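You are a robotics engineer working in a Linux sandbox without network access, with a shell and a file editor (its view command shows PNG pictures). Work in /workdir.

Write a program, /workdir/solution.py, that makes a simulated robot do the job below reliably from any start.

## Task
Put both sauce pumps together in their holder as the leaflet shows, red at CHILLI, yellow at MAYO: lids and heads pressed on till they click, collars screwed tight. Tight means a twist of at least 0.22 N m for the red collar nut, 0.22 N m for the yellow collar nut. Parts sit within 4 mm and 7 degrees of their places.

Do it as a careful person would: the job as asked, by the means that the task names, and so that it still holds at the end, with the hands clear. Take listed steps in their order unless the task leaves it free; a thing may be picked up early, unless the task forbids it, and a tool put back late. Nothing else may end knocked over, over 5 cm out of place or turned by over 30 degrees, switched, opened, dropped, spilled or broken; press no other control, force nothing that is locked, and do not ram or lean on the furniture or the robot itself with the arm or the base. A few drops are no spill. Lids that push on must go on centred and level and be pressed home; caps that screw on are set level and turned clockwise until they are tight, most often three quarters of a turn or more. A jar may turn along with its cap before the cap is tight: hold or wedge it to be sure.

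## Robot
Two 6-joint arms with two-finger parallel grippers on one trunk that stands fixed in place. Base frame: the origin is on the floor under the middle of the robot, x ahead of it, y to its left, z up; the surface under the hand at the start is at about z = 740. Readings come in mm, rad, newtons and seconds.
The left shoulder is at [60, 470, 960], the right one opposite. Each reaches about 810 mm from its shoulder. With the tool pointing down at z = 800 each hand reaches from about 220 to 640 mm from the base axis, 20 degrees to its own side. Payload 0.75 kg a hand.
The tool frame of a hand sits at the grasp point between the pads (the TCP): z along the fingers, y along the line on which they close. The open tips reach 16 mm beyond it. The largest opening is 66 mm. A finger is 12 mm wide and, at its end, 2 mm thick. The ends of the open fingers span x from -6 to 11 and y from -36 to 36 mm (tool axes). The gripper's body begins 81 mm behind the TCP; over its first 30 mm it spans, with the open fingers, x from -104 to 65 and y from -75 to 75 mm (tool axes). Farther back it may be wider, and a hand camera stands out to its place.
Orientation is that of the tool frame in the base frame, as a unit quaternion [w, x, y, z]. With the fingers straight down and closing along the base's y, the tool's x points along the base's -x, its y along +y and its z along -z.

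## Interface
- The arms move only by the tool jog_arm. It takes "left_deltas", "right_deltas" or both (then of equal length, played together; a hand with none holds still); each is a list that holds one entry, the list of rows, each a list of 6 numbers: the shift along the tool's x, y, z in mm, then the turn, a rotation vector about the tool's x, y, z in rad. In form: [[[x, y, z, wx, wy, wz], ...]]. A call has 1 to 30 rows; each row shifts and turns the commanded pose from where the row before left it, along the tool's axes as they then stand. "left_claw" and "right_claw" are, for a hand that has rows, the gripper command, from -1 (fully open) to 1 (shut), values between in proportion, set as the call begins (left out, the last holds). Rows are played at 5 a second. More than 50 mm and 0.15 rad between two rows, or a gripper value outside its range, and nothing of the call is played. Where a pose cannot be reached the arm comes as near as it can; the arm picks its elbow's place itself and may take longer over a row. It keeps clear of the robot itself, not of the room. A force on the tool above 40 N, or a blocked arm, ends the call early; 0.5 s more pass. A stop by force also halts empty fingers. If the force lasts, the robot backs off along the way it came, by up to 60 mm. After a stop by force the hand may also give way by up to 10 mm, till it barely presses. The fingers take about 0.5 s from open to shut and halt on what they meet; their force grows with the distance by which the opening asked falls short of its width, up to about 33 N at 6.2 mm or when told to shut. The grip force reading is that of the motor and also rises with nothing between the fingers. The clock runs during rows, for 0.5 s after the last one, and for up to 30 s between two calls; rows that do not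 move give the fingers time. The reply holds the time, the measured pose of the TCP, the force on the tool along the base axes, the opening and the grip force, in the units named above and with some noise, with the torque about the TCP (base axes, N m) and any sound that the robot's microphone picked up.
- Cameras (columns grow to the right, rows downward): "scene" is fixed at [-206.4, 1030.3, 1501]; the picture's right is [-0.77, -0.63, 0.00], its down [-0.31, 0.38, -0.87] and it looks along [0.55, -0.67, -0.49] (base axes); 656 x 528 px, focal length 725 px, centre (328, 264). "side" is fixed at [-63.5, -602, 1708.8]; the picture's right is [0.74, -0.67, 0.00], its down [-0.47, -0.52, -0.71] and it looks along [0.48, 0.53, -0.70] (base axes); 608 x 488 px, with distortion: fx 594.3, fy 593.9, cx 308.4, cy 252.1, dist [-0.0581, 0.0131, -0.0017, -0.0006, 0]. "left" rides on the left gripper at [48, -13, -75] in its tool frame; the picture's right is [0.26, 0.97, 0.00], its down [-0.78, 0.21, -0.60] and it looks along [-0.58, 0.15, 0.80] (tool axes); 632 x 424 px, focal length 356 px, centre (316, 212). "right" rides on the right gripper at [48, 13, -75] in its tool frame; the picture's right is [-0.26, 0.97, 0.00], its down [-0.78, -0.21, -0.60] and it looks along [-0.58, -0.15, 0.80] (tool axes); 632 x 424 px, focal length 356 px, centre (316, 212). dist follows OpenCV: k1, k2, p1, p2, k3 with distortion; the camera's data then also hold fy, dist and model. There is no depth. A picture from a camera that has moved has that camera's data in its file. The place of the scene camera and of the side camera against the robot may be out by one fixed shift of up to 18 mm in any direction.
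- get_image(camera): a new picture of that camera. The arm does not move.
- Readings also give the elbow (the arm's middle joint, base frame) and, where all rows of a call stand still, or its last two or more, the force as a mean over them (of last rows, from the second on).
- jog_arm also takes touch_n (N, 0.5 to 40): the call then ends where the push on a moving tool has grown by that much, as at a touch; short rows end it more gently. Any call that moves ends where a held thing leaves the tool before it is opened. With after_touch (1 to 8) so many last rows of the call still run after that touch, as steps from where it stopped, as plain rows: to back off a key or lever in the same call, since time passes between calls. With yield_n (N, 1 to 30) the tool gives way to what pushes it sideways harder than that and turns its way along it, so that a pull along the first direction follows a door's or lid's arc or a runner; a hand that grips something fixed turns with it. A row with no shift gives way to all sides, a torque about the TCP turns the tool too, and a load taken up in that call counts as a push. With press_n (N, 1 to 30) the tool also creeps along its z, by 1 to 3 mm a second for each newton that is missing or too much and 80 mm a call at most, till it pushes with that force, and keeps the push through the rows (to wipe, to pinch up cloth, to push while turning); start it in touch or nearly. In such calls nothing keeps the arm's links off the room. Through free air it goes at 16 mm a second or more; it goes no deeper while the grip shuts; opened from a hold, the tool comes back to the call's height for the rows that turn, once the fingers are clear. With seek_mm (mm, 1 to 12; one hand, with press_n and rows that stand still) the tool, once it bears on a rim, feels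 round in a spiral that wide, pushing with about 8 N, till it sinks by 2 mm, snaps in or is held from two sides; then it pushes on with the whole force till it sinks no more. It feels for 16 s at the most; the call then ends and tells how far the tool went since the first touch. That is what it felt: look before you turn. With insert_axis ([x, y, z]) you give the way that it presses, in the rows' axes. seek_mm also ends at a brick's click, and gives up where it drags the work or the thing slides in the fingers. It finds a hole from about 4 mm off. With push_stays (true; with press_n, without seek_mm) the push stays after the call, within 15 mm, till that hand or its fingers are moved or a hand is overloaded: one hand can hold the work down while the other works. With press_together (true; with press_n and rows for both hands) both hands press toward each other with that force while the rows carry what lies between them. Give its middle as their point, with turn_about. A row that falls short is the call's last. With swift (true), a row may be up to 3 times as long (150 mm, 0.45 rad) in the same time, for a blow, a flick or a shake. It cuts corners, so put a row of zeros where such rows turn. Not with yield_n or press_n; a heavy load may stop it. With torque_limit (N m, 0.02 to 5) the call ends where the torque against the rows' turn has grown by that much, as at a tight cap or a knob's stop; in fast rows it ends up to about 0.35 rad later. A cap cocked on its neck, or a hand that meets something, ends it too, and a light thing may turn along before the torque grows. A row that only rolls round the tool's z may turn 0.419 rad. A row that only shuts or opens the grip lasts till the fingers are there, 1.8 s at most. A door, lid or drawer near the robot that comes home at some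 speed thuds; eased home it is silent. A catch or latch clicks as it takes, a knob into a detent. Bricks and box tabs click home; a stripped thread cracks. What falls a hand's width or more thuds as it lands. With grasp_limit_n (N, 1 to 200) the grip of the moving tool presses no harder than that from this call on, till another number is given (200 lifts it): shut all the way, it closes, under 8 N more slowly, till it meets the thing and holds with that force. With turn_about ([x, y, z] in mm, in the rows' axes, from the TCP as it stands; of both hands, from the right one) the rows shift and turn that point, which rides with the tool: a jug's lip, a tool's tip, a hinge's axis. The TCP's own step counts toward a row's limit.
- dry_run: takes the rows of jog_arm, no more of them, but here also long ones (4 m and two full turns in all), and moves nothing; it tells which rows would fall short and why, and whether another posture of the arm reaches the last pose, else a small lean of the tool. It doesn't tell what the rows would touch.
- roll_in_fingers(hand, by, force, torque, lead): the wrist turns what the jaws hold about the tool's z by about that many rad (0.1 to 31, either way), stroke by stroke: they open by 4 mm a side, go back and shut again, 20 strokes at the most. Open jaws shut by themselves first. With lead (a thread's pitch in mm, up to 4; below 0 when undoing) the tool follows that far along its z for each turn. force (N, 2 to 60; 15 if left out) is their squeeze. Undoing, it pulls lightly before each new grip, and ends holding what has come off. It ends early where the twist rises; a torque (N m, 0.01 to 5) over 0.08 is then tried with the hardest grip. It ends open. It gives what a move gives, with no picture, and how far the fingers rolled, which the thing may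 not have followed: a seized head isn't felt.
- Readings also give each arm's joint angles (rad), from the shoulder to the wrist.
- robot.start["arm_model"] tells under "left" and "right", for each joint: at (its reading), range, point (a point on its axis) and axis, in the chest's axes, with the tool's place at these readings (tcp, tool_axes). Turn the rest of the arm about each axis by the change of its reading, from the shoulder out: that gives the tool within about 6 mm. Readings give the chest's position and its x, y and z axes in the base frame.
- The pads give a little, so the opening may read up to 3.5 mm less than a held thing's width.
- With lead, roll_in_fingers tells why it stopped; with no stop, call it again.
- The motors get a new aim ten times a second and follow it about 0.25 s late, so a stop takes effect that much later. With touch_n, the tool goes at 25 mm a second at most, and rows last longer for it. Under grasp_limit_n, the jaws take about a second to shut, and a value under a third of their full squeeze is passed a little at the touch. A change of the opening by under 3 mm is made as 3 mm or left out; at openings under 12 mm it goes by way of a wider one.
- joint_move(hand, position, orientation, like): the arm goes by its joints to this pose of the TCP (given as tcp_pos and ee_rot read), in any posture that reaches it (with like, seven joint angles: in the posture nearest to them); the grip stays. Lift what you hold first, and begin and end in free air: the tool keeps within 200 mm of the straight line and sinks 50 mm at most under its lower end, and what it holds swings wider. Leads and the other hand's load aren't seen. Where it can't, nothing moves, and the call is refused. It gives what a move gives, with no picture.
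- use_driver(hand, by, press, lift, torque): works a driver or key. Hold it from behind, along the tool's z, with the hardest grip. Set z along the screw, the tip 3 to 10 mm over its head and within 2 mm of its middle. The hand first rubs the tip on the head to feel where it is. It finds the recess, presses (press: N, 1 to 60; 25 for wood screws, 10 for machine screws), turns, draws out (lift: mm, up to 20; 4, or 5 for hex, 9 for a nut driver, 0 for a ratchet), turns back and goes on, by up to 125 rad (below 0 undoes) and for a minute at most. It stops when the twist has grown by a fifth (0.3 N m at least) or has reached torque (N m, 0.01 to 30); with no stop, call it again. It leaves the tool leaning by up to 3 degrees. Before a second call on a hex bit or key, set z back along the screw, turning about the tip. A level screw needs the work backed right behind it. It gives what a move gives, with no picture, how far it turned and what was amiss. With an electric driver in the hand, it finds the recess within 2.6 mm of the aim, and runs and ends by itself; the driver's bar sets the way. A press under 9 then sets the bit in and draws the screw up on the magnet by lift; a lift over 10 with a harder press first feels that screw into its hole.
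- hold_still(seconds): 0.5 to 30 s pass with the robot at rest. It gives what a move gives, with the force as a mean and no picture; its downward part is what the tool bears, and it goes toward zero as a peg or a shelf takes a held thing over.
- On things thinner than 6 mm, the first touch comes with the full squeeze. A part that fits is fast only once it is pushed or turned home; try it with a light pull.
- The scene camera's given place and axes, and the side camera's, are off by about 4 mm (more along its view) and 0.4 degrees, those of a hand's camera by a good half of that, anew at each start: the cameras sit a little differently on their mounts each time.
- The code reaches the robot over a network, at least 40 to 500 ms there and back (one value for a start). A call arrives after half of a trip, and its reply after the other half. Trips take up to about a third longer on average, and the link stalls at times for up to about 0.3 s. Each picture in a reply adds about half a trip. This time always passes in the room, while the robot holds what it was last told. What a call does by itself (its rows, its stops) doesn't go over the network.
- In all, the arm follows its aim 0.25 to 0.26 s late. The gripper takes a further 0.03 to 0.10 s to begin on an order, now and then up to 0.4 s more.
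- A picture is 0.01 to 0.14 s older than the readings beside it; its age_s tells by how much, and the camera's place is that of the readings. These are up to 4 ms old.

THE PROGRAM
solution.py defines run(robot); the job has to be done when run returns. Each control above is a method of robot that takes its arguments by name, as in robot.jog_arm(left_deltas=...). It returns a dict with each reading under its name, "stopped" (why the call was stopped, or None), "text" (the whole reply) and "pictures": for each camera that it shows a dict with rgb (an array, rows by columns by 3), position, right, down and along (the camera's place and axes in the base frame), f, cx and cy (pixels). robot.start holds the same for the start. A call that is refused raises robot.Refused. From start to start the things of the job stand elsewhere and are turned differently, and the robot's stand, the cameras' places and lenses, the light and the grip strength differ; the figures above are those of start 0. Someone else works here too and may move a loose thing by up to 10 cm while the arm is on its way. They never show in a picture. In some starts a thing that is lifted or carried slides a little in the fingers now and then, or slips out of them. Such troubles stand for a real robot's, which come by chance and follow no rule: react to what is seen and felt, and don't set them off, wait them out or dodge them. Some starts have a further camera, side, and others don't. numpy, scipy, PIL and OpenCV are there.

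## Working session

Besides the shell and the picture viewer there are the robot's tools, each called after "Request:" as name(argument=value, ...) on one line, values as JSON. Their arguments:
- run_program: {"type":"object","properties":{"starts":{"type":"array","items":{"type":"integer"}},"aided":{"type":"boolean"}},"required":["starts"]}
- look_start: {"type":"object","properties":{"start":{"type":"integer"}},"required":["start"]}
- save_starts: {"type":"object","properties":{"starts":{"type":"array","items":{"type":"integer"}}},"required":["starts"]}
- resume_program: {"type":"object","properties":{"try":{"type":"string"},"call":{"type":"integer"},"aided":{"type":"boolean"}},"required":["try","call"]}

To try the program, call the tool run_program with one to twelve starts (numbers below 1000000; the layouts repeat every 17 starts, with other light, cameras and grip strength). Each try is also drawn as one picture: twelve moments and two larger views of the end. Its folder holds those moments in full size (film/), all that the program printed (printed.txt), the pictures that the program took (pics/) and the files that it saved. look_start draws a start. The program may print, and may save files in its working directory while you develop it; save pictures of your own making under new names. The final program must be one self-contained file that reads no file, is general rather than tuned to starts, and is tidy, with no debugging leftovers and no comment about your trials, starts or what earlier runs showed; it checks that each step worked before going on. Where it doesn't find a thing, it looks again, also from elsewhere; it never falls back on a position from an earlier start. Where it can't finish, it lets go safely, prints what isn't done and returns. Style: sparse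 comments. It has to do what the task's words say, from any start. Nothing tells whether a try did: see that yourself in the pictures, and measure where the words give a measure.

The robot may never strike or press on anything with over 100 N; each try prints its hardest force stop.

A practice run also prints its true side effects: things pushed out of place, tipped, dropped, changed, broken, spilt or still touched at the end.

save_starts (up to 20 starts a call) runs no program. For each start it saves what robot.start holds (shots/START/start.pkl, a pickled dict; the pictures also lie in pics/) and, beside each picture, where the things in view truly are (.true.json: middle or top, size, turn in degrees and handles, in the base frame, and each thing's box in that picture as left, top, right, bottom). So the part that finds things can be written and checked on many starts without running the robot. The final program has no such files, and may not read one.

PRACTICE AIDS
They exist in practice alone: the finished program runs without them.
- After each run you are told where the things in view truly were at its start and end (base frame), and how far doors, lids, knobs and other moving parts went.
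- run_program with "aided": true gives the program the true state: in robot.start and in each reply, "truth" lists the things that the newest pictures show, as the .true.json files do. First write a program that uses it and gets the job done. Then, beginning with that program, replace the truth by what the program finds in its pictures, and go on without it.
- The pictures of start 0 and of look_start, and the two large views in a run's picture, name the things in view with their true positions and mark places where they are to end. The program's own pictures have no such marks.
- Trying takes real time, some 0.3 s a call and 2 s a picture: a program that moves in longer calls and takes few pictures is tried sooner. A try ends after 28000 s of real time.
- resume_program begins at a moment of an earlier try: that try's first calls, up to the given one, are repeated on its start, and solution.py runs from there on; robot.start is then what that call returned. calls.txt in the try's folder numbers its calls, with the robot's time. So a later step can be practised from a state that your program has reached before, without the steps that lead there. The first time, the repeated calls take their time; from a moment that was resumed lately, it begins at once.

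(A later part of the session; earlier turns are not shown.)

```bash
cd /workdir && wc -l src/*.py && cat src/h_job.py
```

```text
   279 src/a_geom.py
   123 src/b_parts.py
    90 src/c_kin.py
   299 src/d_view.py
   230 src/e_arm.py
   249 src/f_find.py
   299 src/g_plan.py
   582 src/h_job.py
  2151 total


# ---------------------------------------------------------------- the job

# Where the left hand takes its first pictures (x, y, yaw, lean, bearing of the lean); the right hand mirrors them.
SURVEY = [(300, 500, -75, 0, 0), (500, 540, -75, 30, 30), (560, 560, -90, 10, 120), (580, 500, -60, 40, -90),
          (420, 20, -120, 20, -30), (280, 100, -15, 0, 0), (440, 100, 45, 0, 0), (540, 260, 75, 20, -60),
          (520, 300, 15, 10, 150), (280, 400, -15, 10, -120), (330, 480, 60, 0, 0)]
HELD = np.array([8, 1, 8, 1.5 * DEG, 8 * DEG, 1.5 * DEG])
PIVOTS = (0, -12, 12, -25, 25, -40, 40, -60, 60)
PITCH, TIGHT, LAST_STROKE = 3.0, 0.34, -30 * DEG


def held_spread(part):
    """A jar hangs by its wall, and a spring looks the same when it is shifted by a coil."""
    along = np.r_[1 - 0.75 * np.abs(part.T[:3, 2]), 1, 1, 1]
    return HELD * {"jar": [1, 5, 1, 3, 1, 3], "ball": [0.05, 0.3, 0.05, 0.01, 0.01, 0.01], "spring": along}.get(part.kind, 1)


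class Job(Scene):
    def __init__(self, robot):
        left, right = Arm(robot, "left"), Arm(robot, "right")
        left.other, right.other = right, left
        super().__init__([left, right])
        self.holder = Thing("holder", "grey", pose())
        self.pumps = [Pump(colour, self.holder) for colour in WELLS]
        self.stale, self.handing_over, self.failures, self.asides = True, False, 0, itertools.cycle((0, 30, -30))

    def travel(self, arm, goal, width=OPEN):
        for stop in self.route(arm, goal, arm.width if arm.held else width):
            arm.move(*arm.sweep(arm.tool, stop), pace=40, width=None if arm.held else width)

    def park(self, arm):
        if separation(arm.tool, self.home(arm)) > 25:
            self.travel(arm, self.home(arm))
            arm.resync()

    def survey(self):
        """Pictures of the whole table, each time from somewhat other places."""
        views, aside = [], next(self.asides)
        for arm in self.arms:
            with contextlib.suppress(Trouble):
                self.park(arm.other)
            for x, y, yaw, lean, toward in [] if arm.held else SURVEY:
                goal = pose((x, arm.side * (y + aside), 1000 + abs(aside)), hand_turn(arm.side * (yaw + aside) * DEG, lean * DEG, arm.side * toward * DEG))
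                with contextlib.suppress(Trouble):
                    if self.clearance(arm, goal, OPEN) > 15:
                        self.travel(arm, goal)
                        views.append(arm.look())
        return views

    def look_at(self, arm, point, distance, elevation, views=(), ignore=()):
        for goal in self.viewpoints(arm, point, distance, elevation, views, ignore)[:30:10]:
            with contextlib.suppress(Trouble):
                self.travel(arm, goal)
                return [*views, arm.look()]
        return list(views)

    def confirm(self, thing, spread, views, bar=SEEN):
        """Refits a thing where it is thought to be, if the views bear it out."""
        before = thing.T
        seen = match_resting(thing, spread, views, self.things) > bar
        if seen:
            push_out(thing, self.all("tray"))
        else:
            thing.T = before
        return seen

    def check_surroundings(self, part, views):
        """Refits the other loose things in view, and notices when one has left its place."""
        loose = [t for t in self.things if not (t.setter or t.hand or t in (part, self.holder))]
        for thing, (share, points) in fit({t: STANDING / 3 for t in loose}, views, self.things).items():
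            if (share * points + 8) / (points + 8) < 0.2 and self.failures < 3:
                self.stale = True
                raise Trouble(f"the {thing} has been moved")

    def locate(self, part):
        """Looks closely at a part; where it is missing, searches for it nearby and then all over the table."""
        views, others = [], [t for t in self.things if t is not part and not (part is self.holder and t in self.fitted())]
        ledges = tuple(t for t in (self.holder, *self.fitted()) if t.kind in LEDGES and t in others)
        for attempt in range(6):
            spot, close = part.middle, []
            arm = min(self.arms, key=lambda a: (a.held is not None, norm(spot - a.shoulder)))
            self.park(arm.other)
            for distance in (300, 170, 170):
                close = self.look_at(arm, spot, distance + part.shape.reach, 35 * DEG, close, [part])
            self.check_surroundings(part, close)
            part.T, views = likeliest_pose(part, close, others), views + close
            if not self.confirm(part, resting_spread(part), close):
                views += self.survey() if attempt in (1, 3) else []
                others += [Thing(part.kind, part.colour, part.T)] if attempt and part.kind == "ball" else []
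                part.T = likeliest_pose(part, views, others, ledges)
            elif norm(part.middle - spot) < 40:
                part.sure = True
                return
        raise Lost(f"the {part} is nowhere to be seen")

    def fitted(self):
        return [part for pump in self.pumps for part in pump.parts.values()]

    @contextlib.contextmanager
    def following_holder(self, apart=()):
        """Lets the fitted parts go along where the holder is found to stand elsewhere."""
        holder, before = self.holder, self.holder.T
        try:
            yield
        finally:
            if holder.T[:3, 0] @ before[:3, 0] < 0:
                holder.T = holder.T @ pose(R=rot(np.pi * Z))
            for part in set(self.fitted()) - set(apart):
                part.T = holder.T @ inv(before) @ part.T

    def track(self, pump, views, part, spread):
        """Refits a pump, which may have been pushed, with the part on it or over it; returns how well that is borne out."""
        spreads = {t: {"holder": STANDING / 3, "plunger": WOBBLY}.get(t.kind, SEATED) for t in pump.in_sight()}
        stack = [*spreads] + [part] * (part.hand is None)
        pump.straighten()
        with self.following_holder(spreads):
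            align(stack, 12 * np.eye(2, 6), views, self.things)
            align(stack[1:], 3 * np.eye(2, 6), views, self.things)
            for thing in (t for t in spreads if spreads[t] is not SEATED):
                align([thing], thing.freedoms(spreads[thing], thing.at(0)), views, self.things)
            found = fit({part: spread, **spreads}, views, self.things, (8, 6, 4, 3, 2, 2), slack=(1.2, 0.2 * DEG))
        shares, points = np.array([found[t] for t in spreads]).T
        if (shares @ points + 10) / (points.sum() + 10) < 0.25:
            self.holder.sure = False
            raise Trouble("the holder is no longer where it was")
        return support(*found[part])

    def choose(self, arm, poses, costs, inertia=0.1):
        """The cheapest pose, with a charge for turning the hand."""
        costs = costs + inertia * norm(rotvec(poses[:, :3, :3] @ arm.tool[:3, :3].T))
        if not np.isfinite(costs.min()):
            raise Trouble(f"the {arm.name} hand has no room there")
        return poses[costs.argmin()]

    def withdrawn(self, T, distance):
        return shifted(T, distance * (-T[:3, 2] if self.handing_over else way_out(T)))

    def reach_round(self, arm, goal, grip):
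        above = self.withdrawn(goal, 22)
        arm.move(above, pace=15, width=grip.opening)
        arm.settle(above, across=1.2, depth=3)
        arm.move(goal, pace=8)
        arm.settle(goal, across=1.2, depth=1.2)

    def shut(self, arm, grip):
        arm.wait(4, width=0)
        if not -2 < arm.width - grip.width < 5:
            self.open_and_rise(arm, grip)
            raise Trouble(f"the {arm.name} hand missed its grip")

    def open_and_rise(self, arm, grip):
        here = arm.tool
        if arm.held:
            arm.let_go()
        arm.wait(3, width=grip.opening)
        arm.move(self.withdrawn(here, 45), pace=12)
        arm.claim, arm.drift = [], 0 * Z

    def take(self, arm, part, grip):
        self.park(arm.other)
        goal = self.choose(arm, *self.rate_grips(arm, part, grip, part.T))
        for _ in range(3):
            self.travel(arm, self.withdrawn(goal, 55))
            views = [arm.look()]
            if not self.confirm(part, STANDING if part.kind == "ball" else resting_spread(part), views, GLIMPSED):
                raise Trouble(f"the {part} is no longer where it was")
            self.check_surroundings(part, views)
            goal = self.choose(arm, *self.rate_grips(arm, part, grip, part.T), inertia=4)
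            if separation(self.withdrawn(goal, 55), arm.tool) < 35:
                break
        try:
            self.reach_round(arm, goal, grip)
        except Trouble:
            self.stale = True
            raise
        off_centre = nudged(pose(), offset(inv(arm.tool) @ goal, pose()) * [1, 0, 1, 0, 1, 0])
        self.shut(arm, grip)
        part.T, part.hand, part.grip, arm.held = off_centre @ inv(grip.T), arm, grip, part
        arm.move(shifted(goal, 60 * Z), pace=12)

    def inspect(self, arm, point, pump=None, count=2):
        """Measures the held part against the pump below it, with the cameras of both hands."""
        part, views = arm.held, [arm.look()]
        for _ in range(count):
            views = self.look_at(arm.other, point, 160 + part.shape.reach, 10 * DEG, views, [part, *(pump.in_sight() if pump else ())])
        self.measure(part, views if count else [*views, arm.other.look()], pump, PIVOTS if count and part.kind != "ball" else [0])

    def measure(self, part, views, pump, pivots):
        """The first view is that of the hand that holds the part."""
        arm, first, spread, fits = part.hand, part.T, held_spread(part), []
        drift = arm.drift
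        for pivot in pivots:
            part.T = turned(first, rot(pivot * DEG * Y), PADS)
            fits.append((match(part, spread, views, self.things, PADS) - 0.07 * bool(pivot), part.T))
            arm.drift = drift
            reset(views)
            if fits[-1][0] > 0.5:
                break
        share, part.T = max(fits, key=lambda f: f[0])
        if share < SEEN:
            part.T = first
        match(part, spread / 3, views[:1], self.things, PADS)
        in_hand = part.T
        align([part], 4 * np.eye(3, 6), views[1:], self.things)
        arm.drift, part.T = arm.drift + (part.place - arm.tool @ in_hand)[:3, 3], in_hand
        reset(views)
        if pump:
            self.track(pump, views, part, spread)
        if part.kind != "head":
            part.T = pose(part.T[:3, 3], swing(first[:3, 2], part.T[:3, 2]) @ first[:3, :3])

    def set_down(self, arm, places):
        part = arm.held
        for inertia in (0.1, 4):
            rated = [(*self.rate_grips(arm, part, part.hold, place), place) for place in places]
            poses, costs, *places = min(rated, key=lambda r: r[1].min())
            goal = self.choose(arm, poses, costs, inertia)
            self.park(arm.other)
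            self.travel(arm, shifted(goal, 30 * Z))
            if inertia < 1:
                arm.claim = [goal]
                self.inspect(arm, part.middle, count=1)
        point = apply(part.T, part.shape.middle)
        arm.move(shifted(goal, 5 * Z), pace=8)
        arm.settle(shifted(goal, 5 * Z), point, across=2, tries=3)
        arm.descend(shifted(goal, -1.5 * Z), point, give=2)
        self.open_and_rise(arm, part.grip)
        part.T, part.sure = places[0], places[0][2, 2] > 0.9999 and part.kind != "ball"

    def put_aside(self, arm):
        """Sets the held part down on a free spot, as nearly at rest as the hand can turn it."""
        for share in (1, 0.7, 0.4, 0):
            places = self.spare_places(arm.held, share)
            if any(np.isfinite(self.rate_grips(arm, arm.held, arm.held.hold, place)[1].min()) for place in places):
                break
        self.set_down(arm, places)

    def hand_over(self, arm):
        """Passes an overturned part to the other hand, which stands it upright on the table."""
        part, other, (_, grip, offer) = arm.held, arm.other, self.plan_handover(arm)
        self.park(other)
        self.travel(arm, offer)
        self.inspect(arm, part.middle)
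        self.handing_over = True
        self.travel(other, self.withdrawn(part.place @ grip.T, 70))
        self.inspect(arm, part.middle, count=0)
        self.reach_round(other, part.place @ grip.T, grip)
        self.shut(other, grip)
        try:
            self.open_and_rise(arm, part.grip)
        finally:
            part.T, part.hand, part.grip, other.held = inv(grip.T), other, grip, part
        self.handing_over = False
        self.put_aside(other)
        part.sure = False

    def fitting(self, arm, pump, inertia=None):
        """Where the hand is to let go of its part; the nearest such pose if no inertia is given."""
        poses, costs = self.rate_fitting(arm, arm.held, arm.held.hold, pump)
        return self.choose(arm, poses, costs, inertia) if inertia else self.choose(arm, poses, 0)

    def hover(self, arm, pump):
        part, guide = arm.held, ENTRIES[arm.held.kind][0][0]
        goal = self.fitting(arm, pump, inertia=0.1)
        for _ in range(3):
            self.park(arm.other)
            self.travel(arm, shifted(goal, pump.mouth(guide) + HOVER * Z - (goal @ part.T)[:3, 3]))
            arm.claim = [goal]
            self.inspect(arm, (2 * pump.mouth(guide) + part.middle) / 3, pump)
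            goal = self.fitting(arm, pump, inertia=4)
            if norm(offset(goal, arm.tool)[3:]) < 7 * DEG:
                return
        raise Trouble(f"the {part} does not keep still in the fingers")

    def feed(self, arm, pump, guide, lead, play):
        """Tries the part on an opening, lifting it between tries, till it sinks in."""
        for attempt in range(20):
            if attempt % 4 == 3:
                self.inspect(arm, pump.mouth(guide), pump)
            goal, point = self.fitting(arm, pump), apply(arm.held.T, lead * Z)
            gate = shifted(goal, pump.mouth(guide) - apply(goal, point) + 0.45 * np.sqrt(attempt) * heading(2.4 * attempt))
            gate[2, 3] = max(gate[2, 3], goal[2, 3])
            depth, above = gate[2, 3] - goal[2, 3], arm.raised(gate, point, 7)
            arm.move(above, pace=8)
            arm.settle(above, point, across=play, depth=2.5)
            left = arm.dip(point, apply(gate, point)[2] - min(depth, 4))
            if left < 3 and arm.descend(shifted(gate, -min(depth, 12) * Z), point) < SHORTFALL[arm.held.kind]:
                return
            arm.move(arm.raised(gate, point, 13), pace=8)
        raise Trouble(f"the {arm.held} does not go past the {guide}")

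    def press(self, arm, part, force):
        start = arm.tool
        for _ in arm.bear_down(force):
            if arm.clicked:
                break
        part.fast |= arm.clicked
        arm.move(shifted(start, max((arm.tool - start)[2, 3], -6) * Z), pace=6)

    def insert(self, arm, pump):
        part, arm.clicked, arm.other.clicked = arm.held, False, False
        self.hover(arm, pump)
        for entry in ENTRIES[part.kind]:
            self.feed(arm, pump, *entry)
        for attempt in range(5):
            arm.descend(self.fitting(arm, pump), part.T[:3, 3])
            if part.kind not in HIDDEN:
                self.inspect(arm, pump.mouth(ENTRIES[part.kind][-1][0]), pump, count=attempt // 2)
            goal = self.fitting(arm, pump)
            height = -arm.miss(goal, part.T[:3, 3])[2]
            if height < SHORTFALL[part.kind] or arm.clicked:
                break
            arm.move(shifted(goal, (height + 3) * Z))
            arm.settle(shifted(goal, (height + 3) * Z), part.T[:3, 3], across=1.2, depth=2.5, tries=3)
        else:
            raise Trouble(f"the {part} sticks on its way down")
        if part.kind in ("lid", "head"):
            self.press(arm, part, 21)
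        if part.kind in DROPPED_IN and height < -1:
            arm.settle(goal, part.T[:3, 3], across=2, depth=1.2, tries=3)
        self.open_and_rise(arm, part.grip._replace(opening=18) if part.kind == "ball" else part.grip)

    def check_bore(self, arm, part, pump):
        """Whether a ball or a spring is seen down in the barrel; a hand's shadow may hide it."""
        views = []
        for distance, arm in itertools.product((130, 170, 110), (arm, arm.other)):
            self.park(arm.other)
            views = self.look_at(arm, pump.mouth("barrel"), distance, 85 * DEG, views, pump.in_sight())
            self.track(pump, views[-1:], part, SEATED / 100)
            if views and gleams(part.kind, pump.parts["barrel"], views[-1]):
                return True
        return False

    def check_seat(self, arm, part, pump):
        """Whether the part is seen on the pump."""
        if part.kind in DROPPED_IN:
            part.T = pump.seat(part.kind)
        if part.kind in HIDDEN:
            return self.check_bore(arm, part, pump)
        views = self.look_at(arm, part.middle, 190, 65 * DEG, ignore=[part]) if part.kind == "head" else [arm.look()]
        for _ in range(3):
            views = self.look_at(arm.other, part.at(part.shape.high[2] - 10), 160 + part.shape.reach, 10 * DEG, views, [part, *pump.in_sight()])
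            self.confirm(part, JUST_SET, views)
            if part.kind == "head":
                align([part], part.freedoms(np.r_[0 * Z, 15 * DEG * Z], part.at(0)), views, self.things)
            if self.track(pump, views, part, JUST_SET) > SEEN and part.tilt < (12 if part.kind == "head" else 6) * DEG:
                return True
        return False

    def touch(self, plan):
        arm, above = plan.arm, shifted(plan.T, 8 * Z)
        self.park(arm.other)
        self.park(arm)
        self.travel(arm, shifted(plan.T, 36 * Z), plan.width)
        arm.settle(shifted(plan.T, 36 * Z), across=1.5, depth=3, tries=3)
        arm.move(above, pace=10)
        arm.settle(above, across=1.2, depth=3)
        arm.descend(shifted(plan.T, -8 * Z), 16 * Z, give=3)

    def press_home(self, part):
        """Presses a lid with the open fingertips beside its neck, or a head with the shut ones, a little to its high side."""
        spot, width, force = part.at(12), 60, 27
        if part.kind == "head":
            spot, width, force = np.r_[part.at(-20)[:2], part.at(part.shape.high[2])[2]], 0, 21
        plan = cheapest([t for arm in self.arms for t in self.plan_touches(arm, spot, 0, width, range(0, 50, 8))])
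        plan.arm.clicked = False
        self.touch(plan)
        self.press(plan.arm, part, force)
        plan.arm.move(shifted(plan.T, 45 * Z), pace=12)
        return plan.arm

    def begin(self, stroke, part):
        """Brings the open fingers round a seated part; returns the poses of the stroke, relative to where it is gripped."""
        arm, start = stroke.arm, shifted(stroke.T, -part.at(14))
        self.travel(arm, shifted(stroke.T, 50 * Z))
        if not self.confirm(part, np.minimum(JUST_SET, STANDING) / [1, 1, 3, 3, 3, 30], [arm.look()]):
            raise Trouble(f"the {part} is no longer where it was")
        self.reach_round(arm, shifted(start, part.at(14)), stroke.grip)
        return turns_about(0 * Z, yaws(np.linspace(0, stroke.angle / DEG, int(abs(stroke.angle) / (3 * DEG)) + 2))) @ start

    def rewind(self, arm, path):
        arm.wait(3, width=OPEN)
        arm.move(*path[::-1], pace=30)
        arm.settle(path[0], across=1.5, tries=3)

    def screw(self, nut, pump, turns):
        stroke = cheapest([self.plan_stroke(arm, nut, -2 * np.pi * turns) for arm in self.arms])
        arm, sink = stroke.arm, PITCH * stroke.angle / (2 * np.pi) * Z
        self.park(arm.other)
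        path = self.begin(stroke, nut)
        for count in range(int(np.ceil(2 * np.pi * turns / -stroke.angle))):
            if count:
                self.rewind(arm, shifted(path, nut.at(14)))
            self.shut(arm, stroke.grip)
            nut.fast = True
            down = shifted(path, nut.at(14) + np.linspace(0 * Z, sink, len(path)))
            arm.move(*down, pace=25, push=-3 * Z)
            arm.follow(down[-1:])
            nut.T = shifted(nut.T, max(sink[2], (pump.seat("nut") - nut.T)[2, 3]) * Z)
        self.open_and_rise(arm, stroke.grip)
        return arm

    def tighten(self, nut, pump):
        """One hand bears on the lid and pushes against the turn; the other turns the nut till it feels the twist."""
        brace = self.plan_brace(nut, pump.parts["lid"], LAST_STROKE)
        arm, against = brace.arm.other, unit(np.cross(Z, brace.T[:3, 3] - nut.at(0)))
        self.touch(brace)
        brace.arm.lean(brace.arm.tool, -10 * Z)
        rest = brace.arm.tool
        stroke = cheapest([self.plan_stroke(arm, nut, LAST_STROKE, self.limbs(brace.arm))])
        path = shifted(self.begin(stroke, nut), nut.at(14))
        friction = list(arm.twists(path))
        for _ in range(6):
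            self.rewind(arm, path)
            self.shut(arm, stroke.grip)
            brace.arm.lean(rest, 7.5 * against - 17 * Z)
            felt = [0, 0]
            for reading, idle in zip(arm.twists(path, -5 * Z), friction):
                felt.append(reading - idle)
                if np.mean(felt[-3:]) > TIGHT + 0.05:
                    break
            brace.arm.lean(rest, -10 * Z)
            twist = np.convolve(felt, np.ones(3) / 3).max()
            if twist > TIGHT:
                break
        self.open_and_rise(arm, stroke.grip)
        self.park(arm)
        brace.arm.move(shifted(brace.T, 45 * Z), pace=8)
        return brace.arm, twist > TIGHT

    def aim_spout(self, head, angle):
        stroke = cheapest([self.plan_stroke(arm, head, angle) for arm in self.arms])
        self.park(stroke.arm.other)
        path = self.begin(stroke, head)
        self.shut(stroke.arm, stroke.grip)
        stroke.arm.move(*shifted(path, head.at(14)), pace=25)
        head.T = turned(head.T, rot(stroke.angle * Z), head.at(14))
        self.open_and_rise(stroke.arm, stroke.grip)
        return stroke.arm

    def fasten(self, arm, part, pump):
        """Brings a part home that has been set in place; returns False if it is not there after all."""
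        tight, pressed = False, 0
        for _ in range(8):
            if not self.check_seat(arm, part, pump) and not part.fast:
                return False
            height, askew = offset(part.T, pump.seat(part.kind))[[2, 5]]
            if part.kind == "nut" and height > 1.5:
                arm, tight = self.screw(part, pump, min(height / PITCH, 3) + 0.2), False
            elif part.kind == "nut" and not tight:
                arm, tight = self.tighten(part, pump)
            elif part.kind in ("lid", "head") and not part.fast and (pressed < 2 or height > 1.2):
                arm, pressed = self.press_home(part), pressed + 1
            elif part.kind == "head" and abs(askew) > 2.5 * DEG:
                arm = self.aim_spout(part, -askew)
            elif part.kind == "head" and part.tilt > 2.5 * (1 + 0.4 * pressed) * DEG:
                arm, pressed = self.press_home(part), pressed + 1
            else:
                return part.fast or height < 3.5
        raise Trouble(f"the {part} does not go home")

    def back_off(self):
        """Frees each hand from what it touches: the empty one first in a handover, else the upper one."""
        for arm in sorted(self.arms, key=lambda a: (self.handing_over and bool(a.held), -a.tool[2, 3])):
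            arm.claim, arm.drift = [], 0 * Z
            with contextlib.suppress(Trouble):
                if not arm.held and 2 < arm.width < OPEN - 2:
                    arm.wait(3, width=arm.width + 12)
                for _ in range(5):
                    goal = shifted(arm.tool, 35 * Z) if arm.held else self.withdrawn(arm.tool, 35)
                    if self.clearance(arm, arm.tool, arm.width) < 12 and np.isfinite(arm.strain(goal)):
                        arm.move(goal, pace=10)
        self.handing_over = False

    def guess_landing(self, part, pump):
        """A lost part is sought below where it was, else on the pump; for the latter, returns an arm to look with."""
        seat = shifted(pump.seat(part.kind), UNFASTENED.get(part.kind, 0) * Z)
        fall = part.foot - floor_height(part.middle[None], self.things)[0]
        if fall > 15 and norm((part.T - seat)[:2, 3]) > 6:
            part.T = shifted(part.T, -fall * Z)
            return None
        part.T = pose(seat[:3, 3], swing(part.axis, Z) @ part.T[:3, :3])
        return min(self.arms, key=lambda arm: norm(arm.tool[:3, 3] - part.middle))

    def bring(self, part, pump):
        """Sets the part in its place, taking a new grip on the way where that is needed; returns the arm that did it."""
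        if part.hand and part.tries in (2, 4) and part.kind != "ball":
            part.tries += 1
            self.put_aside(part.hand)
        for set_downs in range(4):
            if part.hand is None:
                if self.failures or not part.sure:
                    self.locate(part)
                part.sure, part.tries = False, 0
                arm, grip, place = self.plan_transfer(part, pump, set_downs)
                self.take(arm, part, grip)
                if place is not None:
                    self.set_down(arm, [place])
                    continue
            arm, part.tries = part.hand, part.tries + 1
            if not part.grip.stopgap:
                self.insert(arm, pump)
                return arm
            self.hand_over(arm)
        raise Trouble(f"no grip brings the {part} to its place")

    def take_stock(self):
        """Finds all things afresh, but for what has been built so far."""
        views, built = [], [t for t in self.things if t.setter]
        for arm in self.arms:
            arm.resync()
        for _ in range(2):
            views += self.survey()
            self.things = recognise(self.arms, views, built and [self.holder, *built])
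            if len(self.things) == sum(map(len, STOCK)):
                break
        if not self.all("holder"):
            raise Trouble("the holder is nowhere to be seen")
        self.holder.T = self.all("holder")[0].T
        self.things, self.stale = [self.holder if t.kind == "holder" else t for t in self.things], False

    def pick(self, kind, pump):
        """The part for this pump; of two alike, the one on its side."""
        colour, side = pump.colour if kind in COLOURED else "grey", pump.mouth("holder")[1] - self.holder.T[1, 3]
        parts = [t for t in self.all(kind) if t.colour == colour and t not in self.fitted()]
        if not parts:
            self.stale = True
            raise Trouble(f"no {kind} for the {pump.colour} pump is to be seen")
        return max(parts, key=lambda t: (bool(t.setter or t.hand), side * t.middle[1]))

    def fit_part(self, part, pump):
        try:
            part.setter = part.setter or self.bring(part, pump)
        except Lost:
            part.setter = self.guess_landing(part, pump)
            raise
        if not self.fasten(part.setter, part, pump):
            part.setter = None
            raise Trouble(f"the {part} does not sit in its place")
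        pump.parts[part.kind] = part

    def install(self, kind, pump):
        for self.failures in range(12):
            try:
                if self.stale and not any(arm.held for arm in self.arms):
                    self.take_stock()
                if not self.holder.sure:
                    with self.following_holder():
                        self.locate(self.holder)
                return self.fit_part(self.pick(kind, pump), pump)
            except Trouble as trouble:
                print(f"{trouble}; trying again")
                self.stale |= self.failures % 4 == 3
                self.back_off()
        raise Trouble(f"the {kind} of the {pump.colour} pump could not be fitted")

    def clear_hands(self):
        self.back_off()
        for arm in self.arms * 2:
            with contextlib.suppress(Trouble):
                if arm.held:
                    self.put_aside(arm)
                self.park(arm)

    def report(self):
        for pump in self.pumps:
            missing = ", ".join(kind for kind in SEATS if kind not in pump.parts)
            print(f"Not done on the {pump.colour} pump: {missing}." if missing else f"The {pump.colour} pump is assembled.")


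def run(robot):
    job = Job(robot)
    try:
        for kind, pump in itertools.product(SEATS, job.pumps):
            job.install(kind, pump)
    except Trouble as trouble:
        print(f"Giving up: {trouble}.")
    finally:
        job.clear_hands()
    job.report()
```

```bash
cd /workdir && cat src/e_arm.py && cat src/b_parts.py
```

```text
# ---------------------------------------------------------------- moving an arm

class Trouble(Exception):
    """A step did not work out."""


class Lost(Trouble):
    """A part has gone from the fingers, or from sight."""


def blend(a, b, share):
    return nudged(a, share * offset(b, a))


class Arm(Kinematics):
    """The joints are soft and stick, so each is aimed past its goal by a lead that depends on its load and direction."""

    SAG = np.array([0, 2.4, 1.35, 3, 2.25, 0]) * DEG / 1000
    PLAY = np.array([0.27, 0.1, 0.5, 0.2, 0.15, 0.3]) * DEG
    STIFFNESS = np.array([205, 205, 220, 35, 35, 35]) * 1000.0
    ROW_STEP = np.repeat([0.1, 0.001], 3)

    def __init__(self, robot, name):
        start = robot.start
        model = start["arm_model"][name]
        super().__init__(np.round(start["chest position"]) + model["point"][1])
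        self.robot, self.name, self.other, self.held = robot, name, None, None
        self.side = np.sign(self.shoulder[1])
        self.signs = np.where([1, 0, 0, 1, 0, 1], np.sign(model["axis"][0][2]), 1)
        self.cast = np.zeros(2)
        self.trim, self.way, self.stuck = np.zeros((3, 6))
        self.read(start)
        self.aim, self.claim, self.clicked = self.forward(self.q), [], False
        self.mount = inv(self.aim) @ camera_pose(start["pictures"][name])

    def read(self, reply):
        q = np.delete(reply[self.name + "_joint angles"], 2) * self.signs
        J = self.jacobian(q)[:3]
        miss = reply[self.name + "_tcp_pos"] - self.forward(q)[:3, 3]
        self.q = q + J.T @ np.linalg.solve(J @ J.T + 300 ** 2 * np.eye(3), miss)
        self.width = reply[self.name + "_gripper_width"]
        self.force, self.torque = np.array(reply[self.name + "_force"]), np.array(reply[self.name + "_torque"])

    def call(self, control, **arguments):
        try:
            reply = getattr(self.robot, control)(**arguments)
        except self.robot.Refused as refusal:
            raise Trouble(refusal) from refusal
        for arm in (self, self.other):
            if arm.name + "_tcp_pos" in reply:
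                arm.read(reply)
        self.clicked |= bool(re.search("heard:.*(snap|click)", reply["text"]))
        return reply

    def look(self):
        self.wait()
        return View(self.robot.get_image(camera=self.name)["pictures"][self.name], self)

    def joints_for(self, T):
        q = self.inverse(shifted(T, -self.drift))
        return q - self.joint_errors(q)

    def lead(self, q, way=0, push=0 * Z):
        levers = self.jacobian(q)[:3]
        play = self.PLAY + [0, 0.54, 0, 0, 0, 0] * np.abs(self.SAG * levers[2])
        return self.SAG * levers[2] + push @ levers / self.STIFFNESS + way * play

    def resync(self):
        """Sets the aim anew where the arm stands; rows are counted from the aim."""
        q = self.q + self.lead(self.q)
        self.aim, self.trim, self.way, aim = self.forward(self.q), np.zeros(6), np.zeros(6), self.forward(q)
        self.call("joint_move", hand=self.name, position=aim[:3, 3].tolist(), like=np.insert(q * self.signs, 2, 0).tolist(),
                  orientation=np.roll(Rotation.from_matrix(aim[:3, :3]).as_quat(), 1).tolist())
        self.aim = aim

    def play(self, aims, width=None, **options):
        """Sends the joints to these aims in turn."""
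        rows = []
        for aim in map(self.forward, np.clip(aims, JOINT_LOW - 1.5 * DEG, JOINT_HIGH + 2.5 * DEG)):
            start, step = self.aim, offset(aim, self.aim)
            count = int(max(norm(step[:3]) / 49, norm(step[3:]) / 0.145)) + 1
            for k in range(count):
                row = offset(inv(self.aim) @ blend(start, aim, (k + 1) / count), pose())
                row = np.rint(row / self.ROW_STEP) * self.ROW_STEP
                rows.append(row.tolist())
                self.aim = self.aim @ nudged(pose(), row)
        if width is not None:
            options[self.name + "_claw"] = float(np.clip(1 - 2 * width / OPEN, -1, 1))
        for k in range(0, len(rows), 30):
            deltas = {self.name + "_deltas": [rows[k:k + 30]]}
            if len(rows) > 8 and "every row is in reach" not in self.robot.dry_run(**deltas)["text"]:
                self.halt(Trouble(f"the {self.name} arm cannot go that way"))
            reply = self.call("jog_arm", **deltas, **options)
            if self.held and self.width < 0.6 * self.held.grip.width:
                self.halt(Lost(f"the {self.let_go()} slipped out of the fingers"))
            if reply["stopped"] or "out of reach" in reply["text"]:
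                self.halt(Trouble(reply["stopped"] or f"the {self.name} arm fell short"))

    def halt(self, trouble):
        self.resync()
        raise trouble

    def wait(self, rows=1, **options):
        self.play([self.inverse(self.aim)] * rows, **options)

    def follow(self, path, push=0 * Z, **options):
        aims, last = [], self.q
        for q in map(self.joints_for, path):
            self.way = np.where(np.abs(q - last) > 0.08 * DEG, np.sign(q - last), self.way)
            self.trim *= np.exp(-norm(q - last) / 0.3)
            aims.append(q + self.trim + self.lead(q, self.way, push))
            last = q
        self.play(aims, **options)

    def move(self, *goals, pace=30, **options):
        """Goes in straight lines through the goals, easing in and out."""
        stops = [self.tool, *goals]
        marks = np.cumsum([0] + [separation(a, b) + 1e-3 for a, b in itertools.pairwise(stops)])
        count = int(marks[-1] / pace) + 2
        speed = np.minimum(np.minimum(np.arange(count) + 1, count - np.arange(count)), 3)
        at = np.interp(np.cumsum(speed) / speed.sum() * marks[-1], marks, np.arange(len(stops)))[:-1]
        self.follow([blend(stops[int(s)], stops[int(s) + 1], s % 1) for s in at] + stops[-1:], **options)

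    def sweep(self, start, goal):
        """The poses on the way when all joints turn evenly."""
        a, b = self.inverse(start), self.inverse(goal)
        return np.array([self.forward(q) for q in np.linspace(a, b, int(np.abs(b - a) @ [25, 25, 15, 10, 10, 6]) + 2)])

    def miss(self, goal, point):
        return np.r_[apply(goal, point) - apply(self.tool, point), offset(goal, self.tool)[3:]]

    def motion(self, point):
        """How a point of the tool moves and turns with each joint."""
        J = self.jacobian(self.q)
        J[:3] += np.cross(J[3:].T, self.tool[:3, :3] @ point).T
        return J

    def correct(self, goal, point, depth_weight):
        """One small step toward the goal, by the joints that need not turn back for it."""
        weights = np.r_[1, 1, depth_weight, [0.8 / DEG] * 3]
        J, wanted = self.motion(point) * weights[:, None], self.miss(goal, point) * weights
        play, choices = self.lead(self.q, 1) - self.lead(self.q), []
        leeway = 1.3 * play + 0.3 * DEG
        for used in grid(*[(0, 1)] * 6):
            A = J * used
            dq = np.linalg.solve(A.T @ A + (0.3 / DEG) ** 2 * np.eye(6), A.T @ wanted)
            turning, spent = used * (dq * self.way <= 0), self.stuck * np.sign(dq) * self.trim > 0.95 * leeway
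            choices.append((norm(A @ (dq * ~spent) - wanted) ** 2 + 0.02 * used.sum() + turning @ (0.25 * play * norm(J.T)) ** 2, dq, used))
        _, dq, used = min(choices, key=lambda c: c[0])
        way, before = np.where(used, np.sign(dq), self.way), self.q
        aim = self.inverse(self.aim) + 0.8 * dq + 0.6 * (way - self.way) * play
        aim += used * (way == self.way) * self.stuck * way * 0.3 * play
        expected = self.q + dq + self.lead(self.q, way)
        aim = np.where(used, np.clip(aim, expected - leeway, expected + leeway), aim)
        self.play([aim])
        self.way, self.stuck = way, used * ((self.q - before) * way < 0.25 * np.abs(dq))
        self.trim = np.clip(aim - self.q - self.lead(self.q, way), -leeway, leeway)

    def settle(self, goal, point=16 * Z, across=0.9, depth=1.5, tries=5):
        self.stuck = np.zeros(6)
        for _ in range(tries):
            miss = self.miss(goal, point)
            if norm(miss[:2]) < across and abs(miss[2]) < depth and norm(miss[3:]) < (0.7 + across) * DEG:
                break
            if norm(miss[:3]) > 15 or norm(self.force) > 24:
                raise Trouble(f"the {self.name} arm does not get to its goal")
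            self.correct(goal, point, across / depth)

    def raised(self, T, point, height):
        """The pose in which the shoulder alone has lifted a point of the tool by this much."""
        out = heading(self.inverse(T)[0])
        return turned(T, rot(np.cross(out, Z) * height / ((apply(T, point) - self.shoulder) @ out)), self.shoulder)

    def dip(self, point, level, give=6):
        """Lowers a point by the shoulder alone, so that the other joints stay as they are; returns the height that is left."""
        shoulder, lag = np.eye(6)[1], 0
        aim = self.inverse(self.aim) + shoulder * (self.lead(self.q, 1) - self.lead(self.q, self.way))
        lever = (apply(self.tool, point) - self.shoulder) @ heading(self.q[0])
        height = asked = apply(self.tool, point)[2] - level
        self.way = np.where(shoulder, 1, self.way)
        while height > 1 and lag < give - 0.5:
            step = min(height, give - lag) if lag > 0 else height
            aims = np.linspace(aim, aim + shoulder * step / lever, int(step / 3) + 2)
            self.play(aims[1:])
            aim, asked, height = aims[-1], asked - step, apply(self.tool, point)[2] - level
            lag = height - asked
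        return height

    def descend(self, goal, point, give=6):
        """Lowers the tool till it is at the goal or lags behind its aim by give; returns the height that is left."""
        height = -self.miss(goal, point)[2]
        lag = 0
        while height > 0.8 and lag < give:
            level = max(height - 12, min(height - lag - 2, 0))
            self.follow([shifted(goal, h * Z) for h in np.linspace(height - lag, level, int((height - lag - level) / 3) + 2)[1:]])
            height = -self.miss(goal, point)[2]
            lag = max(height - level, 0)
        return height

    def bear_down(self, force):
        """Pushes down harder and harder, pausing after each step."""
        start = self.tool
        for push in [*range(6, force, 3)] + [force] * 3:
            if self.force[2] < 32:
                self.follow([shifted(start, (self.tool - start)[2, 3] * Z)], -push * Z)
                yield push

    def lean(self, T, push):
        """Brings the force on what the hand rests on, at this pose, to the given one."""
        q = self.joints_for(T)
        self.way, self.trim = np.sign((push @ self.jacobian(q)[:3]).round(-1)), np.zeros(6)
        self.play(np.linspace(self.inverse(self.aim), q + self.lead(q, self.way, push), 7)[1:])

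    def twists(self, path, push=0 * Z):
        """The torque about the vertical between the pads, at each pose of a path."""
        for goal in path:
            self.follow([goal] * 3, push)
            yield (self.torque + np.cross(self.force, self.tool[:3, :3] @ PADS) / 1000)[2]

    def let_go(self):
        part, self.held = self.held, None
        part.T, part.hand = part.place, None
        return part


def hand_turn(yaw=0.0, lean=0.0, toward=0.0):
    """Fingers down, turned by yaw, then leant so that they point toward a bearing."""
    return rot(lean * heading(toward - np.pi / 2)) @ rot(yaw * Z) @ np.diag([-1.0, 1, -1])


# ---------------------------------------------------------------- the things of the job

TRAY_FLOOR, TRAY_RIM, COIL = 8.0, 16.0, 5.3
WELLS, WELL_FLOOR, HOLDER_TOP = {"red": -58.0, "yellow": 58.0}, 8.0, 55.0
WELL = Lathe([(0, WELL_FLOOR), (43.5, WELL_FLOOR), (43.5, HOLDER_TOP), (0, HOLDER_TOP)], [(43.5, HOLDER_TOP)])
SHAPES = {
    "holder": Bored(Box((-118, -60, 0), (118, 60, HOLDER_TOP)), *[(WELL, pose(x * X)) for x in WELLS.values()]),
    "tray": Shape(
        Box((-155, -115, 0), (155, 115, TRAY_FLOOR)),
        Box((-156, -116, 0), (-153, 116, TRAY_RIM)), Box((153, -116, 0), (156, 116, TRAY_RIM)),
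        Box((-156, -116, 0), (156, -113, TRAY_RIM)), Box((-156, 113, 0), (156, 116, TRAY_RIM)),
        (tube(6.5, 11, 8, 48), pose(70 * Y)), tube(11.5, 16, 8, 13),
        (tube(0, 6.5, 8, 20), pose(-70 * Y)), (tube(4.5, 9, 8, 18), pose((-100, 8, 0)))),
    "leaflet": Shape(Box((0, -210, 0), (222, 210, 4)), (Box((0, -210, 0), (3, 210, 297)), pose(4 * Z, rot(30 * DEG * Y)))),
    "jar": Shape(Lathe([(0, 0), (42, 0), (42, 110), (38.5, 110), (38.5, 4), (0, 4)],
                       [(42, 0), (42, 59.4), (42, 99), (42, 110), (38.5, 110)])),
    "lid": Shape(Lathe([(16, 0), (37.5, 0), (37.5, 8), (44, 8), (44, 12), (20, 12), (20, 28), (16, 28)])),
    "barrel": Shape(Lathe([(0, 0), (6, 0), (6, 50), (15, 60), (15, 121), (19.5, 121), (19.5, 129), (12, 129), (12, 62), (0, 62)],
                          [(6, 0), (19.5, 121), (19.5, 129), (12, 129)])),
    "ball": Shape(Sphere(7)),
    "spring": Shape(tube(0, 10.8, 1.2, 46.8)),
    "plunger": Shape(Lathe([(0, 0.6), (10.8, 0.6), (10.9, 13.9), (6, 13.9), (6, 74), (4.7, 76), (0, 76)],
                           [(10.8, 0.6), (10.9, 13.9), (4.7, 76)])),
    "nut": Shape(Lathe([(21, 0), (26, 0), (26, 23), (7, 23), (7, 18), (21, 18)])),
    "head": Shape(Lathe([(6, 0), (16, 0), (16, 22), (18, 22), (18, 26), (17, 27), (0, 27), (0, 14), (6, 14)],
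                        [(6, 0), (16, 0), (18, 22), (17.4, 26.7)]),
                  (tube(0, 4.5, 16, 47), pose((0, 0, 17), rot(90 * DEG * X))),
                  (tube(0, 4.5, 0, 10), pose((0, -47, 17), rot(135 * DEG * X)))),
}
SOCKET = np.array([0, 70, TRAY_FLOOR])
STANDING = np.array([10, 10, 0.3, 0.3 * DEG, 0.3 * DEG, 10 * DEG])
LOOSE = np.array([10, 10, 8, 10 * DEG, 10 * DEG, 10 * DEG])
SEATED = np.array([1.2, 1.2, 0.7, 0.7 * DEG, 0.7 * DEG, 0.7 * DEG])
JUST_SET = np.array([3, 3, 3, 2 * DEG, 2 * DEG, 8 * DEG])
WOBBLY = np.array([0.5, 0.5, 0.5, 5 * DEG, 5 * DEG, 0.7 * DEG])


class Thing:
    """T is its pose in the base frame, or in the tool frame while a hand holds it.

    setter is the arm that has set it on its pump, for as long as it is thought to be there;
    tries counts how often it has been offered to the pump in the present grip.
    """

    def __init__(self, kind, colour, T, shape=None):
        self.kind, self.colour, self.T, self.shape = kind, colour, T, shape or SHAPES[kind]
        self.hand = self.grip = self.setter = None
        self.sure, self.fast, self.tries = kind != "ball", False, 0

    def __str__(self):
        return f"{self.colour} {self.kind}" if self.colour in ("red", "yellow") else self.kind

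    @property
    def place(self):
        return self.T if self.hand is None else self.hand.tool @ self.T

    @property
    def middle(self):
        return apply(self.place, self.shape.middle)

    @property
    def foot(self):
        return apply(self.place, self.shape.hull)[:, 2].min()

    @property
    def axis(self):
        return self.place[:3, 2]

    @property
    def tilt(self):
        return angle_between(self.axis, Z)

    @property
    def hold(self):
        return self.grip._replace(T=inv(self.T))

    def at(self, height):
        return apply(self.place, height * Z)

    def freedoms(self, spread, about=None):
        """Pose changes by the spread along each axis and round each axis through a point, the middle if none is given."""
        lever = self.T[:3, 3] - (apply(self.T, self.shape.middle) if about is None else about)
        changes = np.diag(spread).astype(float)
        changes[3:, :3] = np.cross(changes[3:, 3:], lever)
        return changes[np.abs(spread) > [0.5] * 3 + [DEG] * 3]


# The parts in the leaflet's order, with the height of each one's foot (the ball's middle) above the floor of its well.
SEATS = {"jar": 0, "lid": 103, "barrel": 10, "ball": 81, "spring": 76, "plunger": 124, "nut": 121.5, "head": 187.5}
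UNFASTENED = {"nut": 9, "head": 5}
# How far short of its aim a part may stop and yet be in; a head goes stiffly onto its stem.
SHORTFALL = dict.fromkeys(SEATS, 3) | {"head": 5.7}
DROPPED_IN, HIDDEN = ("barrel", "ball", "spring"), ("ball", "spring")
# The narrow places on a part's way down: whose top it has to pass, with which height of its own, and how far off it may be.
ENTRIES = {"jar": [("holder", 0, 1.1)], "lid": [("jar", 0, 0.8)], "barrel": [("lid", 0, 4), ("lid", 55, 1.2)],
           "ball": [("barrel", 0, 1.2)], "spring": [("barrel", 0, 0.8)], "plunger": [("barrel", 0, 0.8)],
           "nut": [("plunger", 0, 4), ("plunger", 17.5, 0.8), ("barrel", 0, 0.8)], "head": [("plunger", 0, 0.8)]}
HOVER = 20


class Pump:
    def __init__(self, colour, holder):
        self.colour, self.holder, self.parts = colour, holder, {}

    def in_sight(self):
        return [self.holder] + [t for t in self.parts.values() if t.kind not in HIDDEN][-4:]

    def mouth(self, kind):
        if kind == "holder":
            return apply(self.holder.T, [WELLS[self.colour], 0, HOLDER_TOP])
        return self.parts[kind].at(SHAPES[kind].high[2])

    def straighten(self):
        """Takes the fitted parts to stand upright on the axis of the lid."""
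        for kind, part in self.parts.items():
            part.T = pose(np.r_[self.parts.get("lid", part).middle[:2], self.seat(kind)[2, 3]])

    def seat(self, kind):
        """Where a part belongs; a head there points its spout to the side of the labels."""
        guide = ENTRIES[kind][-1][0]
        return pose(np.r_[self.mouth(guide)[:2], TABLE + WELL_FLOOR + SEATS[kind]], rot(bearing(self.holder.T[:3, 0]) * Z))
```

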